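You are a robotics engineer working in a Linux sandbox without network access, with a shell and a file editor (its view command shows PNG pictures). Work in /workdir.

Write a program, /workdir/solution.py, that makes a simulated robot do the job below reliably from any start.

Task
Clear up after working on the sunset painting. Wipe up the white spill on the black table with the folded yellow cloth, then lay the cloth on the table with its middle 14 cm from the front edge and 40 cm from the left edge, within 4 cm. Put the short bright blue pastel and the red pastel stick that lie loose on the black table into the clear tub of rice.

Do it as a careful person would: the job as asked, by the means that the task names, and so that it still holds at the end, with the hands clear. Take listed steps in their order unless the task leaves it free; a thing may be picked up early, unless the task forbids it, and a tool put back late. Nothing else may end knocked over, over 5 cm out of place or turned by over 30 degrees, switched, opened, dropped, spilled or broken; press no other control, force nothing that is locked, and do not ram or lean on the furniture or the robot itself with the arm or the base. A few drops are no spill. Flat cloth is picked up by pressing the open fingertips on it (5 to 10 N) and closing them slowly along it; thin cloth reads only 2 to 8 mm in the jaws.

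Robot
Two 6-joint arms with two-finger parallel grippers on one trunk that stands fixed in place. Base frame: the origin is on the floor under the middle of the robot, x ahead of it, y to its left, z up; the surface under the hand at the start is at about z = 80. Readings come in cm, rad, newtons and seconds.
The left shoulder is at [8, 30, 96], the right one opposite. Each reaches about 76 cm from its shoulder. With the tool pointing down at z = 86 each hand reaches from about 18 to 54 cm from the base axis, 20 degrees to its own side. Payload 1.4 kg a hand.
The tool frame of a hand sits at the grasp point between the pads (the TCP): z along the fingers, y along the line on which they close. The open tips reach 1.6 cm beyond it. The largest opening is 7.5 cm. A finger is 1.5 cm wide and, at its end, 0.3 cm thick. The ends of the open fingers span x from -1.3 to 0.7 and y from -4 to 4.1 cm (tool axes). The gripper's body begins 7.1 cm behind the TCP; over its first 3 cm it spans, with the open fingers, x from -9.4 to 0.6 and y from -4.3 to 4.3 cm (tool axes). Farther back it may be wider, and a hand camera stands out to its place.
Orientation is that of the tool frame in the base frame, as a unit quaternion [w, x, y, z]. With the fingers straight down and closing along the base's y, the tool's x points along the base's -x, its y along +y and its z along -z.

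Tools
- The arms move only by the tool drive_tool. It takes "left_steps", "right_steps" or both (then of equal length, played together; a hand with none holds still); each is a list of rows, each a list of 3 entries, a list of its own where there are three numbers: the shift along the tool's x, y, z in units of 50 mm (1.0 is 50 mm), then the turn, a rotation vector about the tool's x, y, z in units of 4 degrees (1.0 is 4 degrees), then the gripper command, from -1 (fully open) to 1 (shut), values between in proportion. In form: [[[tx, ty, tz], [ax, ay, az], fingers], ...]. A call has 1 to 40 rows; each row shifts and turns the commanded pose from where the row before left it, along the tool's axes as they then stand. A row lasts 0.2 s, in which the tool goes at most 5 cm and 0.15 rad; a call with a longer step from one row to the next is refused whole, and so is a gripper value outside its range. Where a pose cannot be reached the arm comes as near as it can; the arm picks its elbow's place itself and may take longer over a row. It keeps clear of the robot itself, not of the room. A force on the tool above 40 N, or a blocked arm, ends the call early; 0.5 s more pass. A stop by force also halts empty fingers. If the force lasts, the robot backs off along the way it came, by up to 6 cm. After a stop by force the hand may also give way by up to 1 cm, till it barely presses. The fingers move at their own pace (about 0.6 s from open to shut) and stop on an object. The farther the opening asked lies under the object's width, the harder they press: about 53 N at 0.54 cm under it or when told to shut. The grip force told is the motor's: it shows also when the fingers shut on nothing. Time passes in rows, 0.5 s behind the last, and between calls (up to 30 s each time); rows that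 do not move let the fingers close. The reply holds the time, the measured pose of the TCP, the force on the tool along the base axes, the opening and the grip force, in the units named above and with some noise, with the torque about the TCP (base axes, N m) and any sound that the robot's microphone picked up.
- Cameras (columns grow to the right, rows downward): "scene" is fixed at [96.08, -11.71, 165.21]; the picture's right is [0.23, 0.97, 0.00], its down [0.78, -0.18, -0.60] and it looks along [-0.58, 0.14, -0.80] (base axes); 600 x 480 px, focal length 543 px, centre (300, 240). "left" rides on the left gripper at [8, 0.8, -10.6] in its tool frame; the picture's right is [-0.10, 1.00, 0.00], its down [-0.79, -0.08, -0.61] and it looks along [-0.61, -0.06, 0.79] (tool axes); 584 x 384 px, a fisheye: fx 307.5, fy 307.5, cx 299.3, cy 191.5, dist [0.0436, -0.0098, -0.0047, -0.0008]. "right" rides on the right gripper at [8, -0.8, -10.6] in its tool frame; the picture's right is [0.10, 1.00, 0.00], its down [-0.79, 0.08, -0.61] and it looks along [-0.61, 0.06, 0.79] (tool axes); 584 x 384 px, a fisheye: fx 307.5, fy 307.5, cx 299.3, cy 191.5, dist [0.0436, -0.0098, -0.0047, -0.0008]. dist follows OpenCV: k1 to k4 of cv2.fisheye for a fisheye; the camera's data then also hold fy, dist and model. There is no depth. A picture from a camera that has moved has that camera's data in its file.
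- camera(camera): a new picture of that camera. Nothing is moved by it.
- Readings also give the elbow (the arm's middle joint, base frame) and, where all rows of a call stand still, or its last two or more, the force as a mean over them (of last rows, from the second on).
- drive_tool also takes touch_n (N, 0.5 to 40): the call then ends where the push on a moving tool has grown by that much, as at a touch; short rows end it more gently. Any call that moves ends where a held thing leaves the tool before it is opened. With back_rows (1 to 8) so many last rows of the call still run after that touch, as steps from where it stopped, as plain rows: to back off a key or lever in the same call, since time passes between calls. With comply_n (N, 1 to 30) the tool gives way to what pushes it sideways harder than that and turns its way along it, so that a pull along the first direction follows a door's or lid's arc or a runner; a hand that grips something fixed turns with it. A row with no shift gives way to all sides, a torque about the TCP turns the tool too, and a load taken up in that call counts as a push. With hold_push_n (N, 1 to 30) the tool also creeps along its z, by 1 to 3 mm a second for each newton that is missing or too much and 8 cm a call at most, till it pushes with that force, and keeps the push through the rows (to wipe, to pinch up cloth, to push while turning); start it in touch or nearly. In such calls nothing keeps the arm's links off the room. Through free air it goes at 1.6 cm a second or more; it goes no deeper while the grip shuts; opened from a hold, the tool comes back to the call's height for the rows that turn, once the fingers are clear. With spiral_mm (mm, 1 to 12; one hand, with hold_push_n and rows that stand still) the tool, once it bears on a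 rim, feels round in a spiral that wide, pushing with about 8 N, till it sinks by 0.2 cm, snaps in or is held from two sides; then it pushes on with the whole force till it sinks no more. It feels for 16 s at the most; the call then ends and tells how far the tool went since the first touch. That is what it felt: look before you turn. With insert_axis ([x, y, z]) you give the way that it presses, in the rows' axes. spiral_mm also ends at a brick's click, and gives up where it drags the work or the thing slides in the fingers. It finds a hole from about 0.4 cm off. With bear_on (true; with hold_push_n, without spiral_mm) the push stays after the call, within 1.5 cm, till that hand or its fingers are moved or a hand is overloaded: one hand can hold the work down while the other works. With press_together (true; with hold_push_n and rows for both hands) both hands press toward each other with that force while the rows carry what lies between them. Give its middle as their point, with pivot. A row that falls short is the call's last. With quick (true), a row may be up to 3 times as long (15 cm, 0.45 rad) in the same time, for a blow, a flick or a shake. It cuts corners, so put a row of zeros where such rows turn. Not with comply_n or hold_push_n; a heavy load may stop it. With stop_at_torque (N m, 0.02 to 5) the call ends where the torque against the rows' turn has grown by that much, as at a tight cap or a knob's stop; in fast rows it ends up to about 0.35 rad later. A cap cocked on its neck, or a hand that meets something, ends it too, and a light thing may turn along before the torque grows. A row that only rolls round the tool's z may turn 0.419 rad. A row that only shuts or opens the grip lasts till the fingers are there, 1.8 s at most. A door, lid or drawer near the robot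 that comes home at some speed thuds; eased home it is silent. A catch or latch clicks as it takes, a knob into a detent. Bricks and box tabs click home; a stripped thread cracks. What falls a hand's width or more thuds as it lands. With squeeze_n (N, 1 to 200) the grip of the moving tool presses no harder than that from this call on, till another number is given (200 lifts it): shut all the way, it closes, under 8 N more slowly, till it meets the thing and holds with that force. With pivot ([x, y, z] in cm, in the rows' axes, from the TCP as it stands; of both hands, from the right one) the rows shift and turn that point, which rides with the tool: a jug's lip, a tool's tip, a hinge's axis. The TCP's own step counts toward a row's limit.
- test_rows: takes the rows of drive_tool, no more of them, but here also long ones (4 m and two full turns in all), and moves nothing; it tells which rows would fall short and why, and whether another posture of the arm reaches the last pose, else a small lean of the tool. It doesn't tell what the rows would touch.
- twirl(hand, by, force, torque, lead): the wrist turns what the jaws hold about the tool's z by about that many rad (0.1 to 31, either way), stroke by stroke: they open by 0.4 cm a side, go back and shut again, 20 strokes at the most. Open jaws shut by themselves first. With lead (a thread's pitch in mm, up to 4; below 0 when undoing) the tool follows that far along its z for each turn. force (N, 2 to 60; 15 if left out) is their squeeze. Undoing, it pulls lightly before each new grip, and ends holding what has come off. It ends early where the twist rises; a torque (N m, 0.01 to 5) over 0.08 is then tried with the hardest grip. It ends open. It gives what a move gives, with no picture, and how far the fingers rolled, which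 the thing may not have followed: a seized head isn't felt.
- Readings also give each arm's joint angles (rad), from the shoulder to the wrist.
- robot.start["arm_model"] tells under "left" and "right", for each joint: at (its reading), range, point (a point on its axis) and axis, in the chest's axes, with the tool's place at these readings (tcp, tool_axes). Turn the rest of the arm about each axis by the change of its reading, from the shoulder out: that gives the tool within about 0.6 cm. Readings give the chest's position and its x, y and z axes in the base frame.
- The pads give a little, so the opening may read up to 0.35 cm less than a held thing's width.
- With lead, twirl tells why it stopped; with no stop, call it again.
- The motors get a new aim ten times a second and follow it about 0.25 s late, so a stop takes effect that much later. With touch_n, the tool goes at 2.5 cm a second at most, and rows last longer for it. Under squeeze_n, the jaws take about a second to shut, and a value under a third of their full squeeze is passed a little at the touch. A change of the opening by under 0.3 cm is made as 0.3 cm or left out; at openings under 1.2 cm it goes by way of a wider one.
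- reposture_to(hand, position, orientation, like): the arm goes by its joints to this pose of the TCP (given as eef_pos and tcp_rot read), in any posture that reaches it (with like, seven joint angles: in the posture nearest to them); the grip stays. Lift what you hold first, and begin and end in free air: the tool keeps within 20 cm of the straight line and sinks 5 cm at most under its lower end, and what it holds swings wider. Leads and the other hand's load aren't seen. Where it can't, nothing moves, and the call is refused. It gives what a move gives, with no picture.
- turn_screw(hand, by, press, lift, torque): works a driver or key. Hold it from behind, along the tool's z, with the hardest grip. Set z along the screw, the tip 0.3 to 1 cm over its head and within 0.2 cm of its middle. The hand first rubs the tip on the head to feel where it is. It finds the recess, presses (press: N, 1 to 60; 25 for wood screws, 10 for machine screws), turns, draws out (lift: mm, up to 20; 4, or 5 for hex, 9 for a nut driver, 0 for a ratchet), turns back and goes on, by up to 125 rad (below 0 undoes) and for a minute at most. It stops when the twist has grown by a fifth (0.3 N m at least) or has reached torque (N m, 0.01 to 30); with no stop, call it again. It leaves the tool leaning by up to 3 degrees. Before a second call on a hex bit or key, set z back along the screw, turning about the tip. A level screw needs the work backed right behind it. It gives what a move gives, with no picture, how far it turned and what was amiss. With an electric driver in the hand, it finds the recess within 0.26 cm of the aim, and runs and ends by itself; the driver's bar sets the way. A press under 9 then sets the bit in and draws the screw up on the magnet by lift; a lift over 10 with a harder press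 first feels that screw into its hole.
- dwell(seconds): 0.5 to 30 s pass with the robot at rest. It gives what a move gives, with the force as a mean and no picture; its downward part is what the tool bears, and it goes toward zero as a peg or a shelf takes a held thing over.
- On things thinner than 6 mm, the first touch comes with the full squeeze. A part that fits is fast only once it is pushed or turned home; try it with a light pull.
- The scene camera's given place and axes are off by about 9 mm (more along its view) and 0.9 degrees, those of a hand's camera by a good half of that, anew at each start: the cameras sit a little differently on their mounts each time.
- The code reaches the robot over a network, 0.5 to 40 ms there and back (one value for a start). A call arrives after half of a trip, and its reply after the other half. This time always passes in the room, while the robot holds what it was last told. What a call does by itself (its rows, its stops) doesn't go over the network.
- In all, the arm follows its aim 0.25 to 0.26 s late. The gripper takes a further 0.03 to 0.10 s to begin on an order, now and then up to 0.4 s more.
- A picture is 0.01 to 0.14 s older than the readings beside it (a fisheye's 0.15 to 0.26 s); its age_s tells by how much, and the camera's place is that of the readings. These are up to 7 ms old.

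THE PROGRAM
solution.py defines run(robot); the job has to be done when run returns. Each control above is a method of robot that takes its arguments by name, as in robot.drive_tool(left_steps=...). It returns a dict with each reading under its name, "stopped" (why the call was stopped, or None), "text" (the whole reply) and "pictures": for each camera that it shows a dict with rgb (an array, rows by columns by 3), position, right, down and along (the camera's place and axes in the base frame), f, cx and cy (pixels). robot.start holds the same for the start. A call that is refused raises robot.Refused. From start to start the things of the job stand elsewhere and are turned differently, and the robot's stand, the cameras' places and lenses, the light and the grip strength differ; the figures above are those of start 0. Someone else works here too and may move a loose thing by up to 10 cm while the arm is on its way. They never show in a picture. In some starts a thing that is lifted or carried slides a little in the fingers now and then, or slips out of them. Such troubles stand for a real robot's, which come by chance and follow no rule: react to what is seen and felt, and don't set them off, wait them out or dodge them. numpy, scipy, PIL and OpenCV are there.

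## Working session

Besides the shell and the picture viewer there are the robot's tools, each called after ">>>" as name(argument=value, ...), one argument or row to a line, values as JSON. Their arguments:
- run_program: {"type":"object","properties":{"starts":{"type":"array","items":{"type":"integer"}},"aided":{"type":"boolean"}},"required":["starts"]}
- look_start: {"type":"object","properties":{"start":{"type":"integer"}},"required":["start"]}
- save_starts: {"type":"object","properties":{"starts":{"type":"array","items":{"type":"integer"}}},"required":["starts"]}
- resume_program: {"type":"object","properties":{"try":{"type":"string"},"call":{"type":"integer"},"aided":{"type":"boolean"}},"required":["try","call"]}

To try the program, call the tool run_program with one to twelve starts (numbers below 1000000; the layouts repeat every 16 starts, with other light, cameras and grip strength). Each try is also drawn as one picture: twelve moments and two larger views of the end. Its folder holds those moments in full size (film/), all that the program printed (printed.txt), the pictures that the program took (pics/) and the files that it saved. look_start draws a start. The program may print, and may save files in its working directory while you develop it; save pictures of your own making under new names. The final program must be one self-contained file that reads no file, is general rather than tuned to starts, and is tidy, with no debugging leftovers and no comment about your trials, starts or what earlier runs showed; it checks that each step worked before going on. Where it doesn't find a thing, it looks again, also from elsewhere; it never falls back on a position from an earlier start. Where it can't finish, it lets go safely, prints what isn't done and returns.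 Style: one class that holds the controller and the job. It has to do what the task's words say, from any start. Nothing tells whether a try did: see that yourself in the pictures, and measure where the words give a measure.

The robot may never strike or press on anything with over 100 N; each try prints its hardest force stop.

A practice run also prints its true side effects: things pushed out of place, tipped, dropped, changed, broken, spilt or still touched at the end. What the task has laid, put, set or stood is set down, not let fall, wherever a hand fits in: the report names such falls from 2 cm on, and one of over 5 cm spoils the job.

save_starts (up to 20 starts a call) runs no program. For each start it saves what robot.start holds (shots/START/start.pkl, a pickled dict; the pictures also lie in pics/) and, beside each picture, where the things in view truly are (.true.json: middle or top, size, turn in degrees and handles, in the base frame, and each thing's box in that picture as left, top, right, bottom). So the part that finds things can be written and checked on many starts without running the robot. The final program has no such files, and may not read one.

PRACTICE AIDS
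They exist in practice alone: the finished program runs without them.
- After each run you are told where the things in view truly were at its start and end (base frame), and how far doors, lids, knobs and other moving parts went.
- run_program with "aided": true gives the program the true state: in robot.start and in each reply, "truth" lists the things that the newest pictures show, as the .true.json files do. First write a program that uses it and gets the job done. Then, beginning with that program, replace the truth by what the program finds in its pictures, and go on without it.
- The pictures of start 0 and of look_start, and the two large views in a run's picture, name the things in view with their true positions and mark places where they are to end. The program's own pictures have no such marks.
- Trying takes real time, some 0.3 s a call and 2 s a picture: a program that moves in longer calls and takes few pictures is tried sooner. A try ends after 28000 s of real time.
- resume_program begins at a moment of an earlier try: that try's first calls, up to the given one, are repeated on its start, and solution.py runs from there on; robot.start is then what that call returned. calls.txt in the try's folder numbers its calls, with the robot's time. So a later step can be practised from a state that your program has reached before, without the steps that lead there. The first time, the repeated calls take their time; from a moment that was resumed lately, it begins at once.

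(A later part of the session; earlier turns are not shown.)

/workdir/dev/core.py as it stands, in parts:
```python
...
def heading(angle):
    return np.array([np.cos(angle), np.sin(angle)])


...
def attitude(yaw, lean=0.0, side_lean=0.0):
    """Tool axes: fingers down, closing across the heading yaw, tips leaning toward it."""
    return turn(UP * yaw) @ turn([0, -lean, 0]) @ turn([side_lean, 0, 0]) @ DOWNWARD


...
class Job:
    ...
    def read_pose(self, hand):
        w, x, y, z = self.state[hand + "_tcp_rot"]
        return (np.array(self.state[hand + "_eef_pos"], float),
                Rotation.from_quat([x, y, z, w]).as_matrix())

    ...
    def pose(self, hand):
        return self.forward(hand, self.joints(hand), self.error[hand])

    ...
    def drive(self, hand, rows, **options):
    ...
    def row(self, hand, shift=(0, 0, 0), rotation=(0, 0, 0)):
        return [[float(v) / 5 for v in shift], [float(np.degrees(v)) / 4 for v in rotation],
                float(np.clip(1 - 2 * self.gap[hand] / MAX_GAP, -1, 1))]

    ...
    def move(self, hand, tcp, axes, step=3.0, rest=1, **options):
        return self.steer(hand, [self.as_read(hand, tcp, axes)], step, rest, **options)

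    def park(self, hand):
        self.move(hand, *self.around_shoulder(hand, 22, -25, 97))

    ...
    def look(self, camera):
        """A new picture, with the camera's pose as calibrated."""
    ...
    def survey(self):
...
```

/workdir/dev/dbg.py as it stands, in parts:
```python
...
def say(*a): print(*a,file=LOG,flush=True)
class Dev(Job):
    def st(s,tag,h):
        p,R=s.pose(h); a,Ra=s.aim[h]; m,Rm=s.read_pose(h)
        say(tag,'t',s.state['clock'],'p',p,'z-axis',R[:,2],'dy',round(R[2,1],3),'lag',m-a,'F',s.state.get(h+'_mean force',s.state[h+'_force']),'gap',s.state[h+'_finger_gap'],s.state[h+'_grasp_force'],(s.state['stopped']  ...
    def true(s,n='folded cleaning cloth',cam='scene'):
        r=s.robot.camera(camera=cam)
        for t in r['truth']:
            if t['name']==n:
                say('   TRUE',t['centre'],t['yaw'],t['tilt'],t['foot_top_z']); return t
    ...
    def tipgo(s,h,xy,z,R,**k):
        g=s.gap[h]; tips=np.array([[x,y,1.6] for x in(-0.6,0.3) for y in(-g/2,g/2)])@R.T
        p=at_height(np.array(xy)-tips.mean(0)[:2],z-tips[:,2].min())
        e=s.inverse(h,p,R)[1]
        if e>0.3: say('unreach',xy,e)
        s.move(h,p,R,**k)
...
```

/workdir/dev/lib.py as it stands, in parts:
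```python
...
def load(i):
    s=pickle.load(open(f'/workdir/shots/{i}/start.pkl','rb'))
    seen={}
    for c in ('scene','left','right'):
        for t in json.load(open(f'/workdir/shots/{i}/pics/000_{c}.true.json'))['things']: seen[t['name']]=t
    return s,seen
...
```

```bash
cd /workdir; cat dev/dbg.py dev/lib.py dev/mont.py dev/crop.py; tail -80 solution.py; cat shots/0/pics/*scene*.true.json | head -c 5000
```

```text
import pickle
np.set_printoptions(precision=2, suppress=True, linewidth=200)
LOG=open('log.txt','w')
def say(*a): print(*a,file=LOG,flush=True)
class Dev(Job):
    def st(s,tag,h):
        p,R=s.pose(h); a,Ra=s.aim[h]; m,Rm=s.read_pose(h)
        say(tag,'t',s.state['clock'],'p',p,'z-axis',R[:,2],'dy',round(R[2,1],3),'lag',m-a,'F',s.state.get(h+'_mean force',s.state[h+'_force']),'gap',s.state[h+'_finger_gap'],s.state[h+'_grasp_force'],(s.state['stopped'] or '')[:90])
    def true(s,n='folded cleaning cloth',cam='scene'):
        r=s.robot.camera(camera=cam)
        for t in r['truth']:
            if t['name']==n:
                say('   TRUE',t['centre'],t['yaw'],t['tilt'],t['foot_top_z']); return t
    def cl(s):
        t=[t for t in s.state['truth'] if t['name']=='folded cleaning cloth'][0]; return np.array(t['centre'][:2]),t['yaw'],t['tilt']
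    def tipgo(s,h,xy,z,R,**k):
        g=s.gap[h]; tips=np.array([[x,y,1.6] for x in(-0.6,0.3) for y in(-g/2,g/2)])@R.T
        p=at_height(np.array(xy)-tips.mean(0)[:2],z-tips[:,2].min())
        e=s.inverse(h,p,R)[1]
        if e>0.3: say('unreach',xy,e)
        s.move(h,p,R,**k)
def resumed(robot,st=0):
    s0=pickle.load(open(f'/workdir/shots/{st}/start.pkl','rb'))
    class P:
        start=s0
        def __getattr__(s,k): return getattr(robot,k)
    j=Dev(P()); j.state.update(robot.start); j.state.update(robot.dwell(seconds=0.5))
    j.aim={h:j.read_pose(h) for h in HANDS}; j.gap={h:j.state[h+'_finger_gap'] for h in HANDS}
    return j
import numpy as np, cv2, json, pickle
def project(p, P):
    P=np.asarray(P,float)
    d=P-np.asarray(p['position'],float)
    x=d@np.asarray(p['right']); y=d@np.asarray(p['down']); z=d@np.asarray(p['along'])
    if p.get('model')=='fisheye':
        r=np.hypot(x,y); th=np.arctan2(r,z); k=p['dist']
        td=th*(1+k[0]*th**2+k[1]*th**4+k[2]*th**6+k[3]*th**8)
        s=td/np.maximum(r,1e-9)
        u=p['f']*x*s+p['cx']; v=p['fy']*y*s+p['cy']
        bad=th>1.35
    else:
        u=p['f']*x/z+p['cx']; v=p.get('fy',p['f'])*y/z+p['cy']; bad=z<=0
    u=np.where(bad,-1e4,u)
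    return np.stack([u,v],-1)
def ortho(p,x0=25,x1=85,y0=-70,y1=80,res=0.15,z=80):
    xs=np.arange(x1,x0,-res); ys=np.arange(y1,y0,-res)
    X,Y=np.meshgrid(xs,ys,indexing='ij')
    uv=project(p,np.stack([X,Y,np.full_like(X,z)],-1)).astype(np.float32)
    im=cv2.remap(np.ascontiguousarray(p['rgb']),uv[...,0],uv[...,1],cv2.INTER_LINEAR)
    return im,(lambda x,y:(int(round((y1-y)/res)),int(round((x1-x)/res))))
def load(i):
    s=pickle.load(open(f'/workdir/shots/{i}/start.pkl','rb'))
    seen={}
    for c in ('scene','left','right'):
        for t in json.load(open(f'/workdir/shots/{i}/pics/000_{c}.true.json'))['things']: seen[t['name']]=t
    return s,seen
def loadpic(path):
    p=json.load(open(path[:-4]+'.json')); p['rgb']=cv2.imread(path)[...,::-1].copy()
    for k in ('position','right','down','along','dist'):
        if k in p: p[k]=np.array(p[k],float)
    return p
from scipy.spatial.transform import Rotation as Rot
from scipy.optimize import least_squares
np.set_printoptions(precision=2, suppress=True, linewidth=200)
def quat(q): return Rot.from_quat([q[1],q[2],q[3],q[0]]).as_matrix()
def moved(p,x,about=None):
    R=Rot.from_rotvec(np.radians(x[:3])).as_matrix(); q=dict(p)
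    a=p['position'] if about is None else about
    q['position']=a+R@(p['position']-a)+x[3:6]
    for k in('right','down','along'): q[k]=R@p[k]
    return q
def corners(t):
    s=np.array(t['size'])/2; c=np.array(t['centre'])
    R=Rot.from_euler('z',t['yaw'],degrees=True).as_matrix()
    return np.array([c+R@(s*[a,b,d]) for a in(-1,1) for b in(-1,1) for d in(-1,1)])
def boxres(p,things):
    r=[];H,W=p['rgb'].shape[:2]
    for t in things:
        if 'centre' not in t or 'box' not in t: continue
        uv=project(p,corners(t)); b=np.r_[uv.min(0),uv.max(0)]; tb=np.array(t['box'],float)
        ok=(tb>0)&(tb<[W-1,H-1,W-1,H-1])
        r+=list((b-tb)[ok])
    return np.array(r)
import sys,cv2,numpy as np,glob,os
# usage: mont.py out cols scale files...
out,cols,sc=sys.argv[1],int(sys.argv[2]),float(sys.argv[3])
ims=[]
for f in sys.argv[4:]:
    im=cv2.imread(f); im=cv2.resize(im,None,fx=sc,fy=sc,interpolation=cv2.INTER_AREA if sc<1 else cv2.INTER_CUBIC)
    cv2.putText(im,os.path.basename(f)[:-4],(3,14),0,0.5,(0,0,255),1); ims.append(im)
H=max(i.shape[0] for i in ims);W=max(i.shape[1] for i in ims)
rows=(len(ims)+cols-1)//cols
o=np.zeros((H*rows,W*cols,3),np.uint8)
for k,i in enumerate(ims): o[k//cols*H:k//cols*H+i.shape[0],k%cols*W:k%cols*W+i.shape[1]]=i
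cv2.imwrite(out,o)
import sys,cv2,numpy as np,os
# crop.py x0 y0 x1 y1 scale cols files
x0,y0,x1,y1=map(int,sys.argv[1:5]); sc=float(sys.argv[5]); cols=int(sys.argv[6]); ims=[]
for f in sys.argv[7:]:
    im=cv2.resize(cv2.imread(f)[y0:y1,x0:x1],None,fx=sc,fy=sc,interpolation=cv2.INTER_CUBIC)
    cv2.putText(im,os.path.basename(f)[:-4],(3,14),0,0.5,(0,0,255),1); ims.append(im)
while len(ims)%cols: ims.append(ims[0]*0)
cv2.imwrite('/workdir/view/m.png',np.vstack([np.hstack(ims[k:k+cols]) for k in range(0,len(ims),cols)]))
        arm_spread = np.repeat([0.05, 0.05, 1.0, 0.007, 0.3], 3)
        spread = np.r_[np.repeat([0.016, 0.9], 3), arm_spread, arm_spread]

        def split(scaled):
            values = scaled * spread
            return values[:6], {"left": values[6:21], "right": values[21:]}

        def misfit(scaled):
            scene_error, error = split(scaled)
            position, axes = scene["position"] + scene_error[3:], turn(scene_error[:3]) @ scene["axes"]
            terms = [scaled]
            for view, seen, in_scene in links:
                hand, joints = view["hand"], view["joints"]
                spots = meet_level(*self.camera_pose(hand, joints, error[hand]), seen)
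                terms.append((spots - meet_level(position, axes, in_scene)).ravel() / 0.4)
                terms.append(self.forward(hand, joints, error[hand])[0] - self.forward(hand, joints)[0])
            return np.concatenate(terms)

        fit = least_squares(misfit, np.zeros(len(spread)), loss="soft_l1", max_nfev=25)
        self.scene_error, self.error = split(fit.x)
        for view in views:
            view["position"], view["axes"] = self.camera_pose(view["hand"], view["joints"],
                                                              self.error[view["hand"]])
        return links, fit

    def survey(self):
        for hand in HANDS:
            tcp, axes = self.pose(hand)
            self.move(hand, tcp + [-3, 0, 6], axes)
            self.park(hand)
        scene = self.look("scene")
        views = []
        for hand in HANDS:
            for stand in ((32, -25, 96), (34, 10, 96), (44, 25, 90, 0, 45), (52, 25, 90, 20),
                          (44, 25, 90, 0, -45), (36, 35, 95)):
                self.move(hand, *self.around_shoulder(hand, *stand))
                views.append(self.look(hand))
            self.park(hand)
        links, fit = self.calibrate(scene, views)
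        return scene, views, links, fit

import pickle
np.set_printoptions(precision=2, suppress=True, linewidth=200)
LOG=open('log.txt','w')
def say(*a): print(*a,file=LOG,flush=True)
class Dev(Job):
    def st(s,tag,h):
        p,R=s.pose(h); a,Ra=s.aim[h]; m,Rm=s.read_pose(h)
        say(tag,'t',s.state['clock'],'p',p,'z-axis',R[:,2],'dy',round(R[2,1],3),'lag',m-a,'F',s.state.get(h+'_mean force',s.state[h+'_force']),'gap',s.state[h+'_finger_gap'],s.state[h+'_grasp_force'],(s.state['stopped'] or '')[:90])
    def true(s,n='folded cleaning cloth',cam='scene'):
        r=s.robot.camera(camera=cam)
        for t in r['truth']:
            if t['name']==n:
                say('   TRUE',t['centre'],t['yaw'],t['tilt'],t['foot_top_z']); return t
    def cl(s):
        t=[t for t in s.state['truth'] if t['name']=='folded cleaning cloth'][0]; return np.array(t['centre'][:2]),t['yaw'],t['tilt']
    def tipgo(s,h,xy,z,R,**k):
        g=s.gap[h]; tips=np.array([[x,y,1.6] for x in(-0.6,0.3) for y in(-g/2,g/2)])@R.T
        p=at_height(np.array(xy)-tips.mean(0)[:2],z-tips[:,2].min())
        e=s.inverse(h,p,R)[1]
        if e>0.3: say('unreach',xy,e)
        s.move(h,p,R,**k)
def resumed(robot,st=0):
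    s0=pickle.load(open(f'/workdir/shots/{st}/start.pkl','rb'))
    class P:
        start=s0
        def __getattr__(s,k): return getattr(robot,k)
    j=Dev(P()); j.state.update(robot.start); j.state.update(robot.dwell(seconds=0.5))
    j.aim={h:j.read_pose(h) for h in HANDS}; j.gap={h:j.state[h+'_finger_gap'] for h in HANDS}
    return j
def run(robot):
    j=resumed(robot); h='right'
    scene,views,j.error,j.scene_error=pickle.load(open('/workdir/runs/006_start0/cal.pkl','rb'))
    j.true(); j.drive(h,[j.row(h)])
    j.gap[h]=0
    R=attitude(np.radians(35),np.radians(28))
    j.move(h,*j.around_shoulder(h,40,25,92,10))
    j.tipgo(h,(54,-7.5),87,R); j.tipgo(h,(54,-7.5),79.7,R,step=1); j.st('down',h)
    j.tipgo(h,(54,7),79.7,R,step=0.8); j.st('push',h); say(j.cl()); j.tipgo(h,(50,4),88,R)
    j.move(h,*j.around_shoulder(h,46,30,90,10)); j.look(h); j.park(h); j.true()
{"time_s": 0.0, "things": [{"name": "folded cleaning cloth", "centre": [48.8, 29.3, 81.0], "size": [16.1, 16.8, 2.0], "yaw": -176.0, "tilt": 0, "foot_top_z": [79.9, 82.1], "box": [410, 231, 526, 320]}, {"name": "work table", "top": [81.5, 4.6, 80.0], "size": [134.8, 85.0], "yaw": -90.0, "box": [0, 201, 600, 480]}, {"name": "cobalt pastel", "centre": [40.7, -12.4, 80.6], "size": [2.9, 1.4, 1.3], "yaw": -100.0, "tilt": 0, "foot_top_z": [80.0, 81.3], "box": [228, 275, 244, 283]}, {"name": "rice tub", "centre": [47.4, -30.0, 82.6], "size": [21.1, 14.6, 5.3], "yaw": -21.0, "tilt": 0, "foot_top_z": [80.0, 85.3], "box": [74, 263, 188, 387]}, {"name": "scarlet pastel", "centre": [53.5, -11.7, 80.6], "size": [5.4, 1.5, 1.3], "yaw": 172.0, "tilt": 0, "foot_top_z": [80.0, 81.3], "box": [246, 325, 256, 356]}, {"name": "lavender pastel", "centre": [41.6, -30.3, 80.8], "size": [2.4, 0.9, 0.8], "yaw": -12.0, "tilt": 0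, "foot_top_z": [80.4, 81.2], "box": [134, 294, 140, 307]}, {"name": "terracotta pastel", "centre": [40.5, -32.6, 80.9], "size": [3.6, 1.1, 1.0], "yaw": -12.0, "tilt": 0, "foot_top_z": [80.4, 81.4], "box": [119, 296, 127, 308]}, {"name": "pale green pastel", "centre": [42.0, -31.4, 80.9], "size": [1.5, 1.1, 1.0], "yaw": -9.0, "tilt": 0, "foot_top_z": [80.4, 81.4], "box": [127, 300, 134, 308]}, {"name": "yellow pastel", "centre": [43.4, -30.2, 80.9], "size": [3.6, 1.2, 1.1], "yaw": -60.0, "tilt": 0, "foot_top_z": [80.4, 81.5], "box": [128, 302, 148, 317]}, {"name": "pink pastel", "centre": [43.6, -28.1, 80.9], "size": [2.4, 1.2, 1.0], "yaw": -27.0, "tilt": 0, "foot_top_z": [80.4, 81.4], "box": [145, 302, 155, 315]}, {"name": "brown pastel", "centre": [44.3, -34.0, 81.1], "size": [3.8, 1.5, 1.4], "yaw": -39.0, "tilt": 0, "foot_top_z": [80.4, 81.8], "box": [106, 308, 124, 328]}, {"name": "red pastel", "centre": [45.1, -32.7, 80.9], "size": [2.2, 1.1, 0.9], "yaw": -37.0, "tilt": 0, "foot_top_z": [80.4, 81.3], "box": [119, 315, 130, 327]}, {"name": "orange pastel", "centre": [46.3, -30.9, 80.9], "size": [2.2, 1.2, 1.1], "yaw": -179.0, "tilt": 0, "foot_top_z": [80.4, 81.5], "box": [131, 318, 138, 331]}, {"name": "vermilion pastel", "centre": [47.2, -33.0, 80.9], "size": [3.3, 1.2, 1.1], "yaw": -41.0, "tilt": 1, "foot_top_z": [80.4, 81.5], "box": [114, 323, 130, 339]}, {"name": "mauve pastel", "centre": [46.0, -25.3, 80.9], "size": [2.4, 1.1, 1.0], "yaw": -68.0, "tilt": 0, "foot_top_z": [80.4, 81.4], "box": [160, 312, 174, 322]}, {"name": "slate grey pastel", "centre": [49.8, -29.4, 81.1], "size": [3.0, 1.6, 1.4], "yaw": -14.0, "tilt": 0, "foot_top_z": [80.4, 81.8], "box": [139, 331, 150, 349]}]}
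```

View /workdir/start0/pics/000_scene.png

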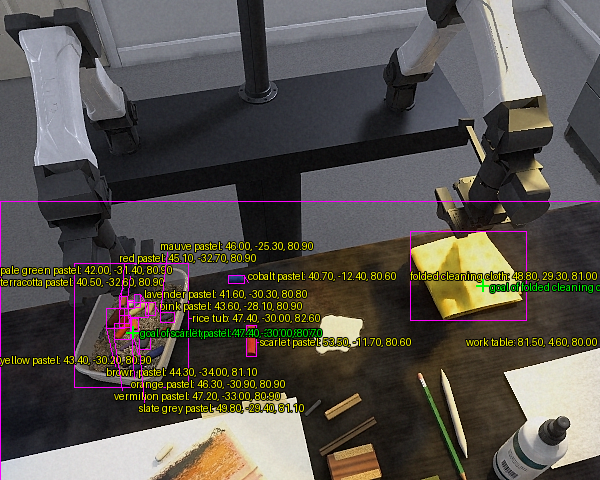

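```bash
cd /workdir; python3 dev/mont.py view/m.png 4 0.75 $(for i in $(seq 0 15); do cp shots/$i/pics/000_scene.png view/s$i.png; echo view/s$i.png; done); nproc; free -g | head -2
```

```text
2
               total        used        free      shared  buff/cache   available
Mem:               3           0           3           0           0           3
```

View /workdir/view/m.png

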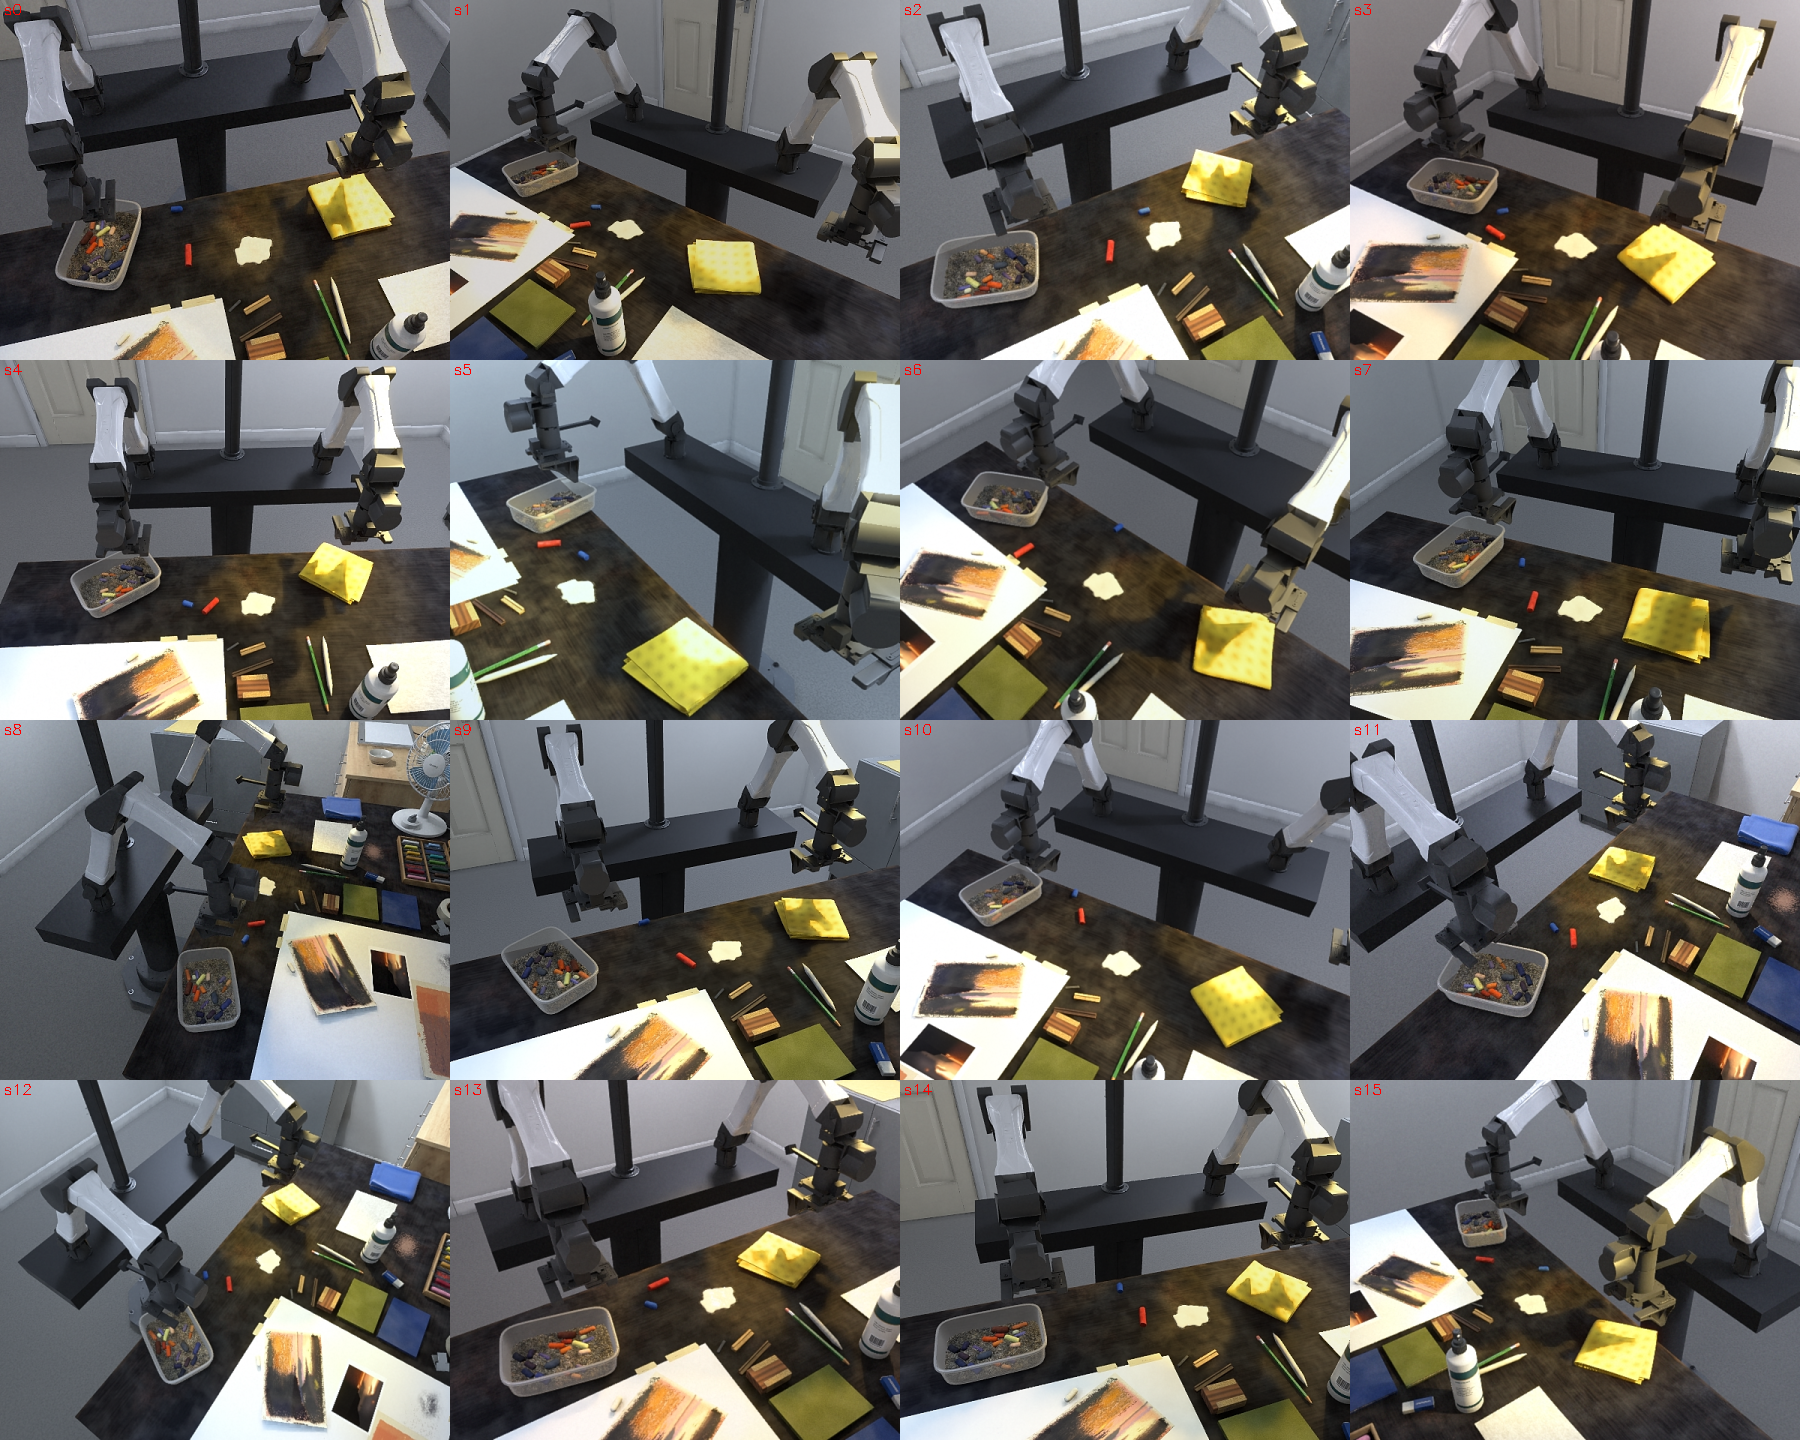

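```bash
cd /workdir; for r in 003_start0 004_start0 006_start0 007_start0 008_start0; do echo == $r; ls runs/$r | tr '\n' ' '; echo; cut -c1-200 runs/$r/calls.txt | tail -45 | grep -v camera | head -30; done
```

```text
== 003_start0
calls.txt film film.png log.pkl pics printed.txt solution.py 
1 0.7 s drive_tool
2 1.5 s drive_tool
3 2.8 s drive_tool
4 3.5 s drive_tool
5 4.8 s drive_tool
6 6.3 s drive_tool
8 7.3 s drive_tool
9 9.5 s drive_tool
10 10.6 s drive_tool
12 16.1 s drive_tool
15 17.7 s drive_tool
18 19.9 s drive_tool
== 004_start0
calls.txt film film.png log.pkl pics printed.txt solution.py 
1 1.5 s drive_tool
2 2.5 s drive_tool
4 4.2 s drive_tool
5 5.5 s drive_tool
6 6.8 s drive_tool
7 8.2 s drive_tool
8 9.5 s drive_tool
11 11.8 s drive_tool
14 14.2 s drive_tool
16 16.7 s drive_tool
18 20.9 s drive_tool
21 25.0 s drive_tool
22 29.2 s drive_tool
25 32.1 s drive_tool
27 34.9 s drive_tool
== 006_start0
cal.pkl calls.txt film film.png log.txt pics printed.txt solution.py 
1 1.3 s drive_tool
2 3.1 s drive_tool
3 4.4 s drive_tool
4 6.1 s drive_tool
6 7.7 s drive_tool
8 9.8 s drive_tool
10 12.3 s drive_tool
12 14.7 s drive_tool
14 17.0 s drive_tool
16 19.4 s drive_tool
18 22.3 s drive_tool
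19 23.8 s drive_tool
21 26.0 s drive_tool
23 27.9 s drive_tool
25 30.2 s drive_tool
27 32.6 s drive_tool
29 34.5 s drive_tool
31 37.5 s drive_tool
33 43.3 s drive_tool
34 44.7 s drive_tool
36 47.6 s drive_tool
38 54.8 s drive_tool
41 58.9 s drive_tool
== 007_start0
calls.txt film film.png log.txt pics printed.txt solution.py 
4 7.8 s drive_tool
5 12.1 s drive_tool
6 13.7 s drive_tool
8 17.2 s drive_tool
9 19.9 s drive_tool
10 21.6 s drive_tool
11 23.8 s drive_tool
12 25.3 s drive_tool
14 26.4 s drive_tool
15 29.2 s drive_tool
16 30.9 s drive_tool
17 36.6 s drive_tool
18 38.1 s drive_tool
20 39.3 s drive_tool
21 42.2 s drive_tool
22 43.9 s drive_tool
23 47.7 s drive_tool
24 49.2 s drive_tool
26 50.1 s drive_tool
27 52.9 s drive_tool
28 54.6 s drive_tool
29 58.1 s drive_tool
30 59.6 s drive_tool
32 60.6 s drive_tool
33 63.3 s drive_tool
34 65.0 s drive_tool
35 68.7 s drive_tool
36 70.3 s drive_tool
38 71.2 s drive_tool
39 73.9 s drive_tool
== 008_start0
calls.txt film film.png log.txt pics printed.txt solution.py 
1 1.4 s drive_tool
2 3.1 s drive_tool
4 4.8 s drive_tool
5 8.6 s drive_tool
6 12.3 s drive_tool
8 16.2 s drive_tool
10 20.0 s drive_tool
12 23.7 s drive_tool
14 28.9 s drive_tool
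16 34.8 s drive_tool
19 43.4 s drive_tool
20 45.3 s drive_tool
22 53.9 s drive_tool
23 55.8 s drive_tool
26 57.1 s drive_tool
28 59.1 s drive_tool
```

```bash
cd /workdir; for r in 006_start0 007_start0 008_start0; do echo == $r; sed -n '/^def run/,$p' runs/$r/solution.py; cut -c1-220 runs/$r/log.txt | head -24; done
```

```text
== 006_start0
def run(robot):
    j=Dev(robot); h='left'
    scene,views,links,fit=j.survey()
    say([len(l[1]) for l in links],fit.cost,j.scene_error.tolist(),{k:v.tolist() for k,v in j.error.items()})
    pickle.dump((scene,views,j.error,j.scene_error),open('cal.pkl','wb'))
    t=j.true(); c=np.array(t['centre'])
    yaw=np.radians((t['yaw']+90)%180-90)
    R=attitude(yaw,np.radians(8))
    j.move(h,at_height(c[:2]-[5,0],92),R); j.move(h,at_height(c[:2],86),R); j.st('over',h); j.look(h)
    j.move(h,at_height(c[:2],82),R,step=0.5,rest=3); j.st('press',h); j.look(h)
    rows=[j.row(h)]*3
    for g in np.linspace(7.5,0,25): j.gap[h]=g; rows.append(j.row(h))
    j.drive(h,rows+[j.row(h)]*3,hold_push_n=9); j.st('pinch',h); j.look(h); j.true()
    j.move(h,at_height(c[:2],89),R,step=0.5,rest=3); j.st('lift',h); j.look(h); j.true()
[59, 83, 98, 114, 117, 60, 34, 68, 98, 92, 84, 69] 61.18095530167942 [-0.006825744854962687, -0.006342486123722749, 0.011743826107167734, -0.34595973536763347, -0.27458806916603645, 0.5558773553949115] {'left': [-0.00563
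   TRUE [48.8, 29.3, 81.0] -176.0 0 [79.9, 82.1]
over t 44.7 p [48.55 29.16 86.36] z-axis [ 0.14  0.   -0.99] dy -0.008 lag [-0.23 -0.13  0.31] F [-6.1, -0.3, 0.4] gap 7.51 0.1 
press t 47.6 p [49.09 29.26 83.58] z-axis [ 0.15  0.   -0.99] dy -0.008 lag [ 0.2  -0.09  1.54] F [0.56, -0.23, 6.52] gap 7.47 0.0 
pinch t 54.8 p [49.44 29.51 83.33] z-axis [ 0.16  0.01 -0.99] dy 0.003 lag [0.57 0.28 1.35] F [-3.39, 0.76, 10.75] gap 0.0 39.2 
   TRUE [48.9, 29.3, 81.0] -176.0 0 [79.9, 82.1]
lift t 58.9 p [48.85 29.48 86.44] z-axis [ 0.12  0.01 -0.99] dy 0.007 lag [ 0.2   0.2  -2.63] F [2.36, 0.0, -2.45] gap 0.0 38.9 
   TRUE [48.9, 29.3, 81.0] -176.0 0 [79.9, 82.1]
== 007_start0
def run(robot):
    j=Dev(robot); h='left'
    scene,views,j.error,j.scene_error=pickle.load(open('/workdir/runs/006_start0/cal.pkl','rb'))
    for (dx,dy,dyaw,F,n,side) in [(0,0,90,8,15,0),(-3,0,0,6,3,0),(-3,1.6,0,9,12,0),(-3,-1.6,0,9,12,0),(-3,0,0,9,12,3),(-3,0,0,9,12,-3),(-3,0,0,20,12,0),(-3,0,45,9,12,0)]:
        t=j.true(); c=np.array(t['centre'])[:2]+[dx,dy]
        yaw=np.radians((t['yaw']+90)%180-90+dyaw)
        R=attitude(yaw,0,np.radians(side))
        j.gap[h]=7.5
        j.move(h,at_height(c,87),R); j.aim[h]=j.read_pose(h)
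        j.move(h,at_height(c,83),R,step=0.5,rest=1)
        j.drive(h,[j.row(h)]*6,hold_push_n=F); j.st('press',h); say(j.state['left_wrist_torque'])
        rows=[]
        for g in np.linspace(7.5,0,n): j.gap[h]=g; rows.append(j.row(h))
        j.drive(h,rows+[j.row(h)]*3,hold_push_n=F); j.st('pinch %s'%((dx,dy,dyaw,F,n,side),),h)
        if j.state['left_finger_gap']>0.15:
            j.look(h); j.true()
            j.move(h,at_height(c,92),R,step=0.5,rest=3); j.st('lift',h); j.look(h); j.true()
            j.move(h,at_height(c,84),R,step=0.5,rest=3); j.gap[h]=7.5; j.drive(h,[j.row(h)]*4)
        j.move(h,at_height(c,92),R); j.aim[h]=j.read_pose(h)
   TRUE [48.8, 29.3, 81.0] -176.0 0 [79.9, 82.1]
press t 7.8 p [49.27 29.45 83.4 ] z-axis [ 0.01 -0.   -1.  ] dy -0.009 lag [0.41 0.11 0.4 ] F [-0.65, 0.02, 6.54] gap 7.51 0.0 
[0.02, 0.42, -0.01]
pinch (0, 0, 90, 8, 15, 0) t 12.1 p [48.88 29.3  83.3 ] z-axis [-0.   -0.01 -1.  ] dy 0.001 lag [0.07 0.02 0.27] F [-2.43, 0.54, 9.8] gap 0.0 40.6 
   TRUE [49.1, 29.3, 81.0] -176.0 0 [79.9, 82.1]
press t 21.6 p [46.2  29.41 83.37] z-axis [ 0.01  0.   -1.  ] dy 0.001 lag [0.13 0.09 0.38] F [-3.34, 0.27, 5.18] gap 7.47 0.1 
[0.12, 0.07, 0.07]
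pinch (-3, 0, 0, 6, 3, 0) t 23.8 p [46.31 29.42 83.37] z-axis [ 0.02  0.01 -1.  ] dy 0.005 lag [0.2  0.15 0.36] F [-1.66, 0.5, 7.17] gap 0.0 40.4 
   TRUE [49.1, 29.2, 81.0] -176.0 0 [79.9, 82.1]
press t 30.9 p [46.29 30.82 83.38] z-axis [ 0.02 -0.   -1.  ] dy -0.004 lag [0.19 0.04 0.42] F [-1.02, -0.74, 6.73] gap 7.47 0.0 
[0.2, 0.18, 0.02]
pinch (-3, 1.6, 0, 9, 12, 0) t 36.6 p [46.4  31.85 83.26] z-axis [ 0.02  0.03 -1.  ] dy 0.031 lag [0.32 1.1  0.36] F [-2.19, 0.07, 10.08] gap 0.0 40.0 
   TRUE [49.2, 29.0, 81.0] -176.0 0 [79.9, 82.1]
press t 43.9 p [46.24 27.27 83.29] z-axis [ 0.01  0.   -1.  ] dy 0.001 lag [ 0.13 -0.13  0.34] F [-0.7, 0.0, 8.37] gap 7.47 0.1 
[0.24, 0.23, -0.04]
pinch (-3, -1.6, 0, 9, 12, 0) t 47.7 p [46.46 27.3  83.26] z-axis [ 0.02 -0.   -1.  ] dy -0.002 lag [ 0.28 -0.09  0.26] F [-1.38, 0.31, 9.78] gap 0.0 40.3 
   TRUE [49.2, 29.0, 81.0] -176.0 0 [79.9, 82.1]
press t 54.6 p [46.47 28.95 83.51] z-axis [ 0.02  0.04 -1.  ] dy 0.042 lag [ 0.24 -0.02  0.51] F [0.58, -0.6, 7.53] gap 7.47 0.0 
[-0.27, 0.15, 0.07]
pinch (-3, 0, 0, 9, 12, 3) t 58.1 p [46.65 28.31 83.26] z-axis [ 0.03  0.01 -1.  ] dy 0.013 lag [ 0.49 -0.65  0.31] F [-1.97, -1.53, 9.11] gap 0.0 40.9 
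   TRUE [49.2, 29.4, 81.0] -176.0 0 [79.9, 82.1]
press t 65.0 p [46.41 29.6  83.51] z-axis [ 0.02 -0.05 -1.  ] dy -0.046 lag [0.23 0.16 0.61] F [-0.33, -0.06, 6.91] gap 7.47 0.1 
[0.16, 0.14, -0.01]
pinch (-3, 0, 0, 9, 12, -3) t 68.7 p [46.5  30.54 83.32] z-axis [ 0.03 -0.01 -1.  ] dy -0.012 lag [0.27 1.23 0.38] F [-1.02, 1.1, 8.53] gap 0.0 40.4 
== 008_start0
def run(robot):
    j=Dev(robot); h='left'
    scene,views,j.error,j.scene_error=pickle.load(open('/workdir/runs/006_start0/cal.pkl','rb'))
    j.move('right',j.pose('right')[0]+[-3,0,6],j.pose('right')[1]); j.park('right')
    t=j.true(); c=np.array(t['centre'])[:2]
    def att(xy): return attitude(np.radians(-12),np.radians(22))
    j.gap[h]=0
    j.move(h,at_height(c,88),att(c))
    Z=82.0
    j.move(h,at_height(c-[0.5,0],Z),att(c),step=0.5,rest=3); j.st('press',h)
    for xy in [(51,22),(52,14),(52,6),(52,-2),(52,10),(52,24)]:
        j.move(h,at_height(xy,Z),att(xy),step=0.6,rest=2); j.st('slide %s'%(xy,),h); j.true()
    j.look(h)
    for xy in [(52,-2),(52,24)]:
        j.move(h,at_height(xy,Z),att(xy),step=0.6,rest=2); j.st('slide %s'%(xy,),h); j.true()
    j.look(h)
    j.move(h,at_height(xy,90),att(xy)); j.true()
    j.move(h,*j.around_shoulder(h,50,25,90,20)); j.look(h)
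   TRUE [48.8, 29.3, 81.0] -176.0 0 [79.9, 82.1]
press t 8.6 p [48.74 29.4  83.67] z-axis [ 0.38 -0.07 -0.92] dy 0.007 lag [0.39 0.09 1.71] F [1.23, 0.39, 9.66] gap 0.0 38.6 
slide (51, 22) t 12.3 p [51.63 22.68 83.63] z-axis [ 0.4  -0.06 -0.92] dy 0.024 lag [0.55 0.69 1.69] F [-3.44, 3.0, 4.8] gap 0.0 38.3 
   TRUE [50.8, 26.1, 81.0] -178.0 0 [79.9, 82.1]
slide (52, 14) t 16.2 p [52.85 15.26 83.55] z-axis [ 0.4  -0.05 -0.91] dy 0.037 lag [0.84 1.34 1.64] F [-5.91, 4.6, 3.28] gap 0.0 38.1 
   TRUE [52.0, 22.4, 81.0] 180.0 0 [79.9, 82.1]
slide (52, 6) t 20.0 p [52.11  6.12 82.51] z-axis [ 0.37 -0.09 -0.92] dy -0.004 lag [0.08 0.12 0.47] F [-6.86, 4.72, -0.03] gap 0.0 38.7 
   TRUE [52.1, 20.3, 81.0] -180.0 0 [79.9, 82.1]
slide (52, -2) t 23.7 p [52.17 -1.93 82.53] z-axis [ 0.37 -0.09 -0.92] dy -0.006 lag [0.16 0.11 0.55] F [-8.34, 7.5, -0.2] gap 0.0 38.1 
   TRUE [52.1, 20.3, 81.0] -180.0 0 [79.9, 82.1]
slide (52, 10) t 28.9 p [52.01  9.19 81.71] z-axis [ 0.36 -0.1  -0.93] dy -0.017 lag [ 0.02 -0.83 -0.29] F [5.13, -3.99, 0.18] gap 0.0 38.1 
   TRUE [52.1, 20.3, 81.0] -180.0 0 [79.9, 82.1]
slide (52, 24) t 34.8 p [52.21 23.38 81.76] z-axis [ 0.36 -0.1  -0.93] dy -0.016 lag [ 0.24 -0.66 -0.21] F [5.52, -2.16, -0.93] gap 0.0 38.9 
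   TRUE [51.8, 31.9, 81.0] -177.0 0 [79.9, 82.1]
slide (52, -2) t 45.3 p [52.06 -2.27 82.6 ] z-axis [ 0.37 -0.09 -0.92] dy -0.012 lag [ 0.03 -0.23  0.55] F [-9.07, 7.9, -0.16] gap 0.0 37.2 
   TRUE [51.8, 32.0, 81.0] -177.0 0 [79.9, 82.1]
slide (52, 24) t 55.8 p [52.14 23.42 81.77] z-axis [ 0.37 -0.09 -0.93] dy -0.015 lag [ 0.17 -0.61 -0.24] F [4.32, -1.77, -0.91] gap 0.0 38.4 
   TRUE [51.8, 32.0, 81.0] -177.0 0 [79.9, 82.1]
   TRUE [51.8, 32.0, 81.0] -177.0 0 [79.9, 82.1]
```

```bash
cd /workdir; cat dev/core.py dev/dbg.py > solution.py; cat >> solution.py <<'EOF'
def run(robot):
    j=Dev(robot); h='left'
    scene,views,j.error,j.scene_error=pickle.load(open('/workdir/runs/006_start0/cal.pkl','rb'))
    j.move('right',j.pose('right')[0]+[-3,0,6],j.pose('right')[1]); j.park('right')
    def report(tag,p,R):
        j.st(tag,h); j.look(h); j.true()
        if j.state['left_finger_gap']>0.15:
            j.move(h,p+[0,0,8],R,step=0.5,rest=3); j.st('lift',h); j.look(h); j.true()
            j.move(h,p+[0,0,0.5],R,step=0.5,rest=3)
        j.gap[h]=6.5; j.drive(h,[j.row(h)]*4)
        j.move(h,p+[0,0,7],R)
    # corner pinch
    t=j.true(); c=np.array(t['centre'])[:2]; yaw=np.radians((t['yaw']+45)%90-45)
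    d=yaw-np.pi/4; R=attitude(d,np.radians(5)); j.gap[h]=7.5
    xy=c-heading(d)*(11.6-2.6)
    j.tipgo(h,xy,86,R); j.tipgo(h,xy,79.9,R,step=0.6); j.st('down',h); j.look(h)
    rows=[]
    for g in np.linspace(7.5,0,12): j.gap[h]=g; rows.append(j.row(h))
    j.drive(h,rows+[j.row(h)]*3)
    report('corner',j.pose(h)[0],R)
    for phi in (18,30,45):
        t=j.true(); c=np.array(t['centre'])[:2]; yaw=np.radians((t['yaw']+45)%90-45)
        f=np.radians(phi); R=attitude(yaw,0,-f); out=heading(yaw+np.pi/2)
        gf=min(2.0/np.sin(f),6.5); j.gap[h]=min(gf+1.5,7.5)
        xy=c+out*(8.4-gf*np.cos(f)/2)-heading(yaw)*2
        j.tipgo(h,xy,86,R); j.tipgo(h,xy,79.5,R,step=0.6); j.st('down %d'%phi,h); j.look(h)
        rows=[j.row(h)]*3
        for g in np.linspace(j.gap[h],0,14): j.gap[h]=g; rows.append(j.row(h))
        j.drive(h,rows+[j.row(h)]*3,hold_push_n=7)
        j.aim[h]=j.read_pose(h)
        report('edge %d'%phi,j.pose(h)[0],R)
EOF
```

```text
(no output)
```

>>> run_program(
  starts=[0],
  aided=true,
)

```text
start 0: the program ran to its end; ended at 70 s after 46 calls; force stops 2, the hardest at 40 N; side effects: cloth was laid on the spill, not wiped over it; picture: runs/012_start0/film.png
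truly, at the start (base frame, cm): folded cleaning cloth middle [48.8, 29.3, 81.0], turned -176.0 degrees; work table top [81.5, 4.6, 80.0], turned -90.0 degrees; cobalt pastel middle [40.7, -12.4, 80.6], turned -100.0 degrees; rice tub middle [47.4, -30.0, 82.6], turned -21.0 degrees; scarlet pastel middle [53.5, -11.7, 80.6], turned 172.0 degrees; lavender pastel middle [41.6, -30.3, 80.8], turned -12.0 degrees; terracotta pastel middle [40.5, -32.6, 80.9], turned -12.0 degrees; pale green pastel middle [42.0, -31.4, 80.9], turned -9.0 degrees; yellow pastel middle [43.4, -30.2, 80.9], turned -60.0 degrees; pink pastel middle [43.6, -28.1, 80.9], turned -27.0 degrees; brown pastel middle [44.3, -34.0, 81.1], turned -39.0 degrees; red pastel middle [45.1, -32.7, 80.9], turned -37.0 degrees; orange pastel middle [46.3, -30.9, 80.9], turned -179.0 degrees; vermilion pastel middle [47.2, -33.0, 80.9], turned -41.0 degrees; mauve pastel middle [46.0, -25.3, 80.9], turned -68.0 degrees; slate grey pastel middle [49.8, -29.4, 81.1], turned -14.0 degrees
truly, at the end (base frame, cm): folded cleaning cloth middle [50.4, 22.3, 81.0], turned -174.0 degrees; work table top [81.5, 4.6, 80.0], turned -90.0 degrees; cobalt pastel middle [40.7, -12.4, 80.6], turned -100.0 degrees; rice tub middle [47.4, -30.0, 82.6], turned -21.0 degrees; scarlet pastel middle [53.5, -11.7, 80.6], turned 172.0 degrees; terracotta pastel middle [40.5, -32.6, 80.9], turned -12.0 degrees; pale green pastel middle [42.0, -31.4, 80.9], turned -9.0 degrees; lavender pastel middle [41.6, -30.3, 80.8], turned -12.0 degrees; brown pastel middle [44.3, -34.0, 81.1], turned -39.0 degrees; yellow pastel middle [43.4, -30.2, 80.9], turned -60.0 degrees; red pastel middle [45.1, -32.7, 80.9], turned -37.0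 degrees; pink pastel middle [43.6, -28.1, 80.9], turned -27.0 degrees; orange pastel middle [46.3, -30.9, 80.9], turned -179.0 degrees; vermilion pastel middle [47.2, -33.0, 80.9], turned -41.0 degrees; mauve pastel middle [46.0, -25.3, 80.9], turned -68.0 degrees; blending stump middle [72.5, 17.1, 80.5], turned -6.0 degrees
```

```bash
cd /workdir; cat runs/012_start0/log.txt; python3 dev/mont.py view/m.png 4 0.75 runs/012_start0/pics/*left.png
```

```text
   TRUE [48.8, 29.3, 81.0] -176.0 0 [79.9, 82.1]
down t 8.2 p [42.02 35.42 82.93] z-axis [ 0.07 -0.05 -1.  ] dy 0.01 lag [0.22 0.01 1.44] F [-0.1, -0.2, 7.6] gap 7.51 0.1 
corner t 12.9 p [41.69 35.3  83.56] z-axis [ 0.06 -0.05 -1.  ] dy 0.002 lag [-0.16 -0.07  2.03] F [-0.5, -0.65, 9.85] gap 0.0 39.7 
   TRUE [49.3, 29.2, 81.0] -177.0 0 [79.9, 82.1]
   TRUE [49.5, 29.5, 81.0] -178.0 0 [79.9, 82.1]
down 18 t 21.3 p [47.39 35.27 82.85] z-axis [ 0.02 -0.3  -0.95] dy -0.296 lag [0.25 0.02 0.66] F [-3.12, -4.3, 12.58] gap 7.47 0.1 
edge 18 t 24.7 p [47.71 35.43 83.16] z-axis [ 0.05 -0.31 -0.95] dy -0.311 lag [0. 0. 0.] F [0.75, 1.75, 6.65] gap 3.92 0.1 stopped in row 11 (left hand): the force on the tool passed its limit at 40 N (the reading
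   TRUE [49.6, 28.6, 81.4] -178.0 0 [79.9, 82.9]
lift t 26.6 p [47.89 35.56 85.39] z-axis [ 0.05 -0.31 -0.95] dy -0.308 lag [0. 0. 0.] F [0.75, 1.75, 6.65] gap 0.0 37.0 stopped in row 5 (left hand): the held thing left the tool; the commanded pose is now the 
   TRUE [49.7, 26.8, 81.0] -176.0 0 [79.9, 82.1]
   TRUE [49.7, 26.8, 81.0] -176.0 0 [79.9, 82.1]
down 30 t 35.7 p [47.09 34.07 82.74] z-axis [ 0.04 -0.49 -0.87] dy -0.492 lag [ 0.06 -0.06  0.48] F [-4.46, -0.77, -0.04] gap 5.48 0.1 
edge 30 t 47.4 p [47.59 33.27 82.89] z-axis [ 0.07 -0.52 -0.85] dy -0.526 lag [0. 0. 0.] F [-0.41, 4.05, 8.65] gap 0.0 40.8 
   TRUE [49.9, 24.8, 81.0] -176.0 0 [79.9, 82.1]
   TRUE [50.1, 23.9, 81.0] -175.0 0 [79.9, 82.1]
down 45 t 54.0 p [47.54 32.64 82.74] z-axis [ 0.07 -0.69 -0.72] dy -0.692 lag [0.32 0.39 0.54] F [-0.74, 4.2, 9.02] gap 4.29 0.0 
edge 45 t 58.5 p [47.82 31.22 82.78] z-axis [ 0.1  -0.73 -0.68] dy -0.734 lag [0. 0. 0.] F [2.38, 4.68, 6.45] gap 1.04 0.1 stopped in row 14 (left hand): the held thing left the tool; the commanded pose is now the
   TRUE [50.4, 22.3, 81.0] -174.0 0 [79.9, 82.1]
lift t 63.0 p [47.78 31.22 89.8 ] z-axis [ 0.06 -0.7  -0.71] dy -0.703 lag [ 0.    0.03 -1.06] F [-0.84, 0.15, -2.05] gap 0.0 37.0 
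   TRUE [50.4, 22.3, 81.0] -174.0 0 [79.9, 82.1]
```

View /workdir/view/m.png

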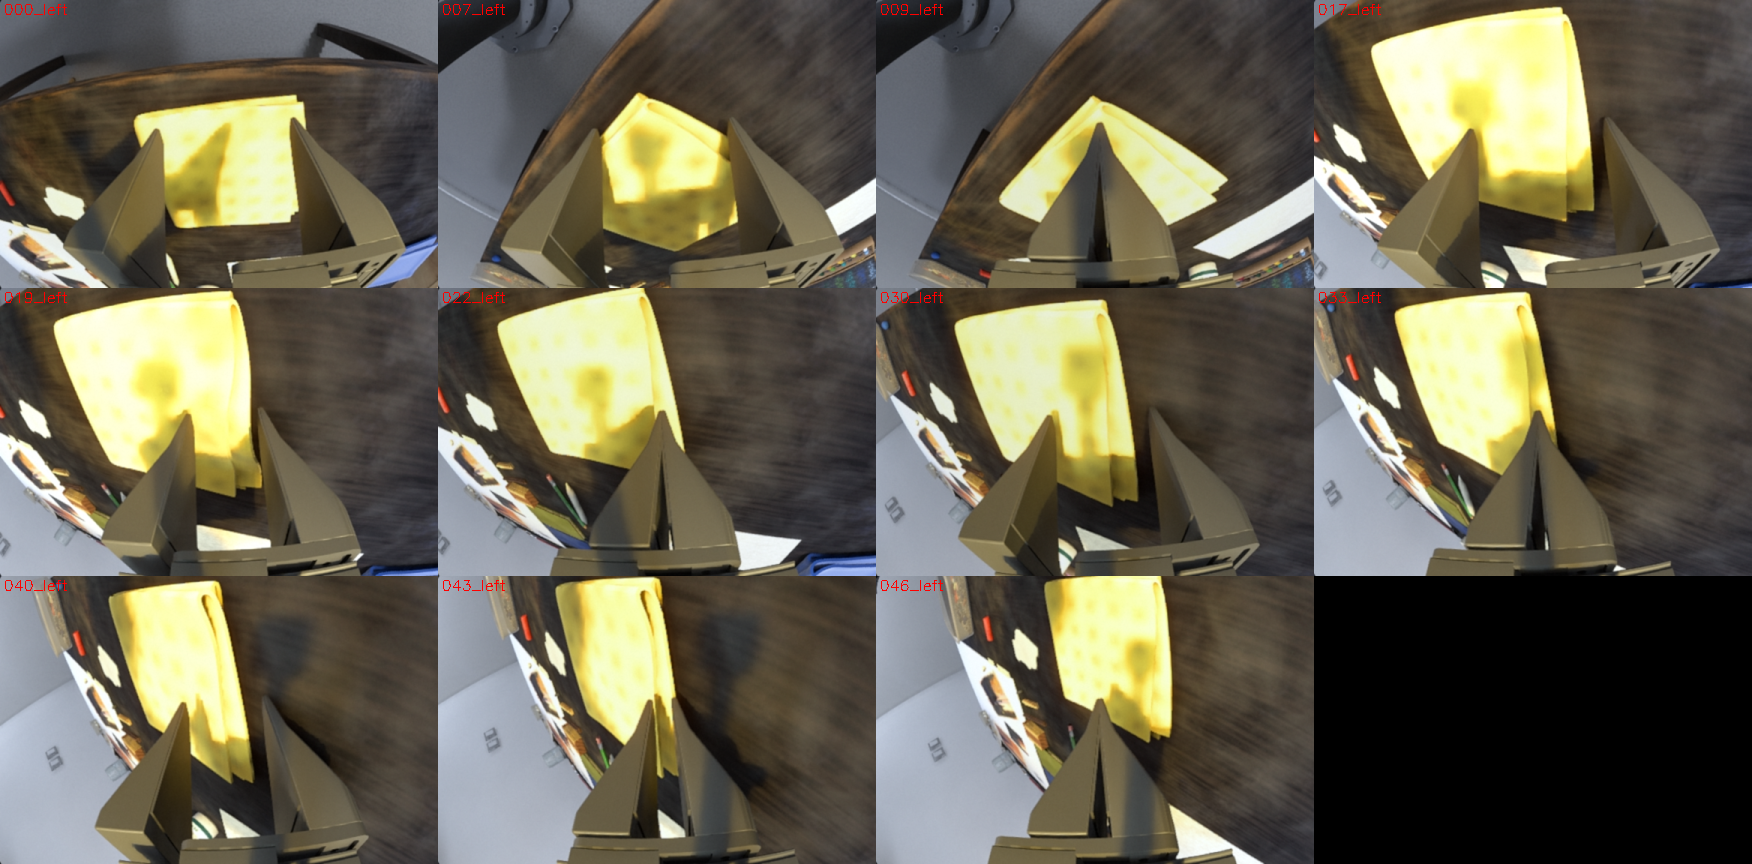

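```bash
cd /workdir; cat dev/core.py dev/dbg.py > solution.py; cat >> solution.py <<'EOF'
def run(robot):
    import time
    j=Dev(robot); t0=time.process_time()
    scene,views,links,fit=j.survey()
    say([len(l[1]) for l in links],fit.cost,time.process_time()-t0)
    scene2=j.look('scene')
    pickle.dump(dict(start=robot.start,scene=scene,scene2=scene2,views=views,error=j.error,scene_error=j.scene_error),open('cal.pkl','wb'))
EOF
```

```text
(no output)
```

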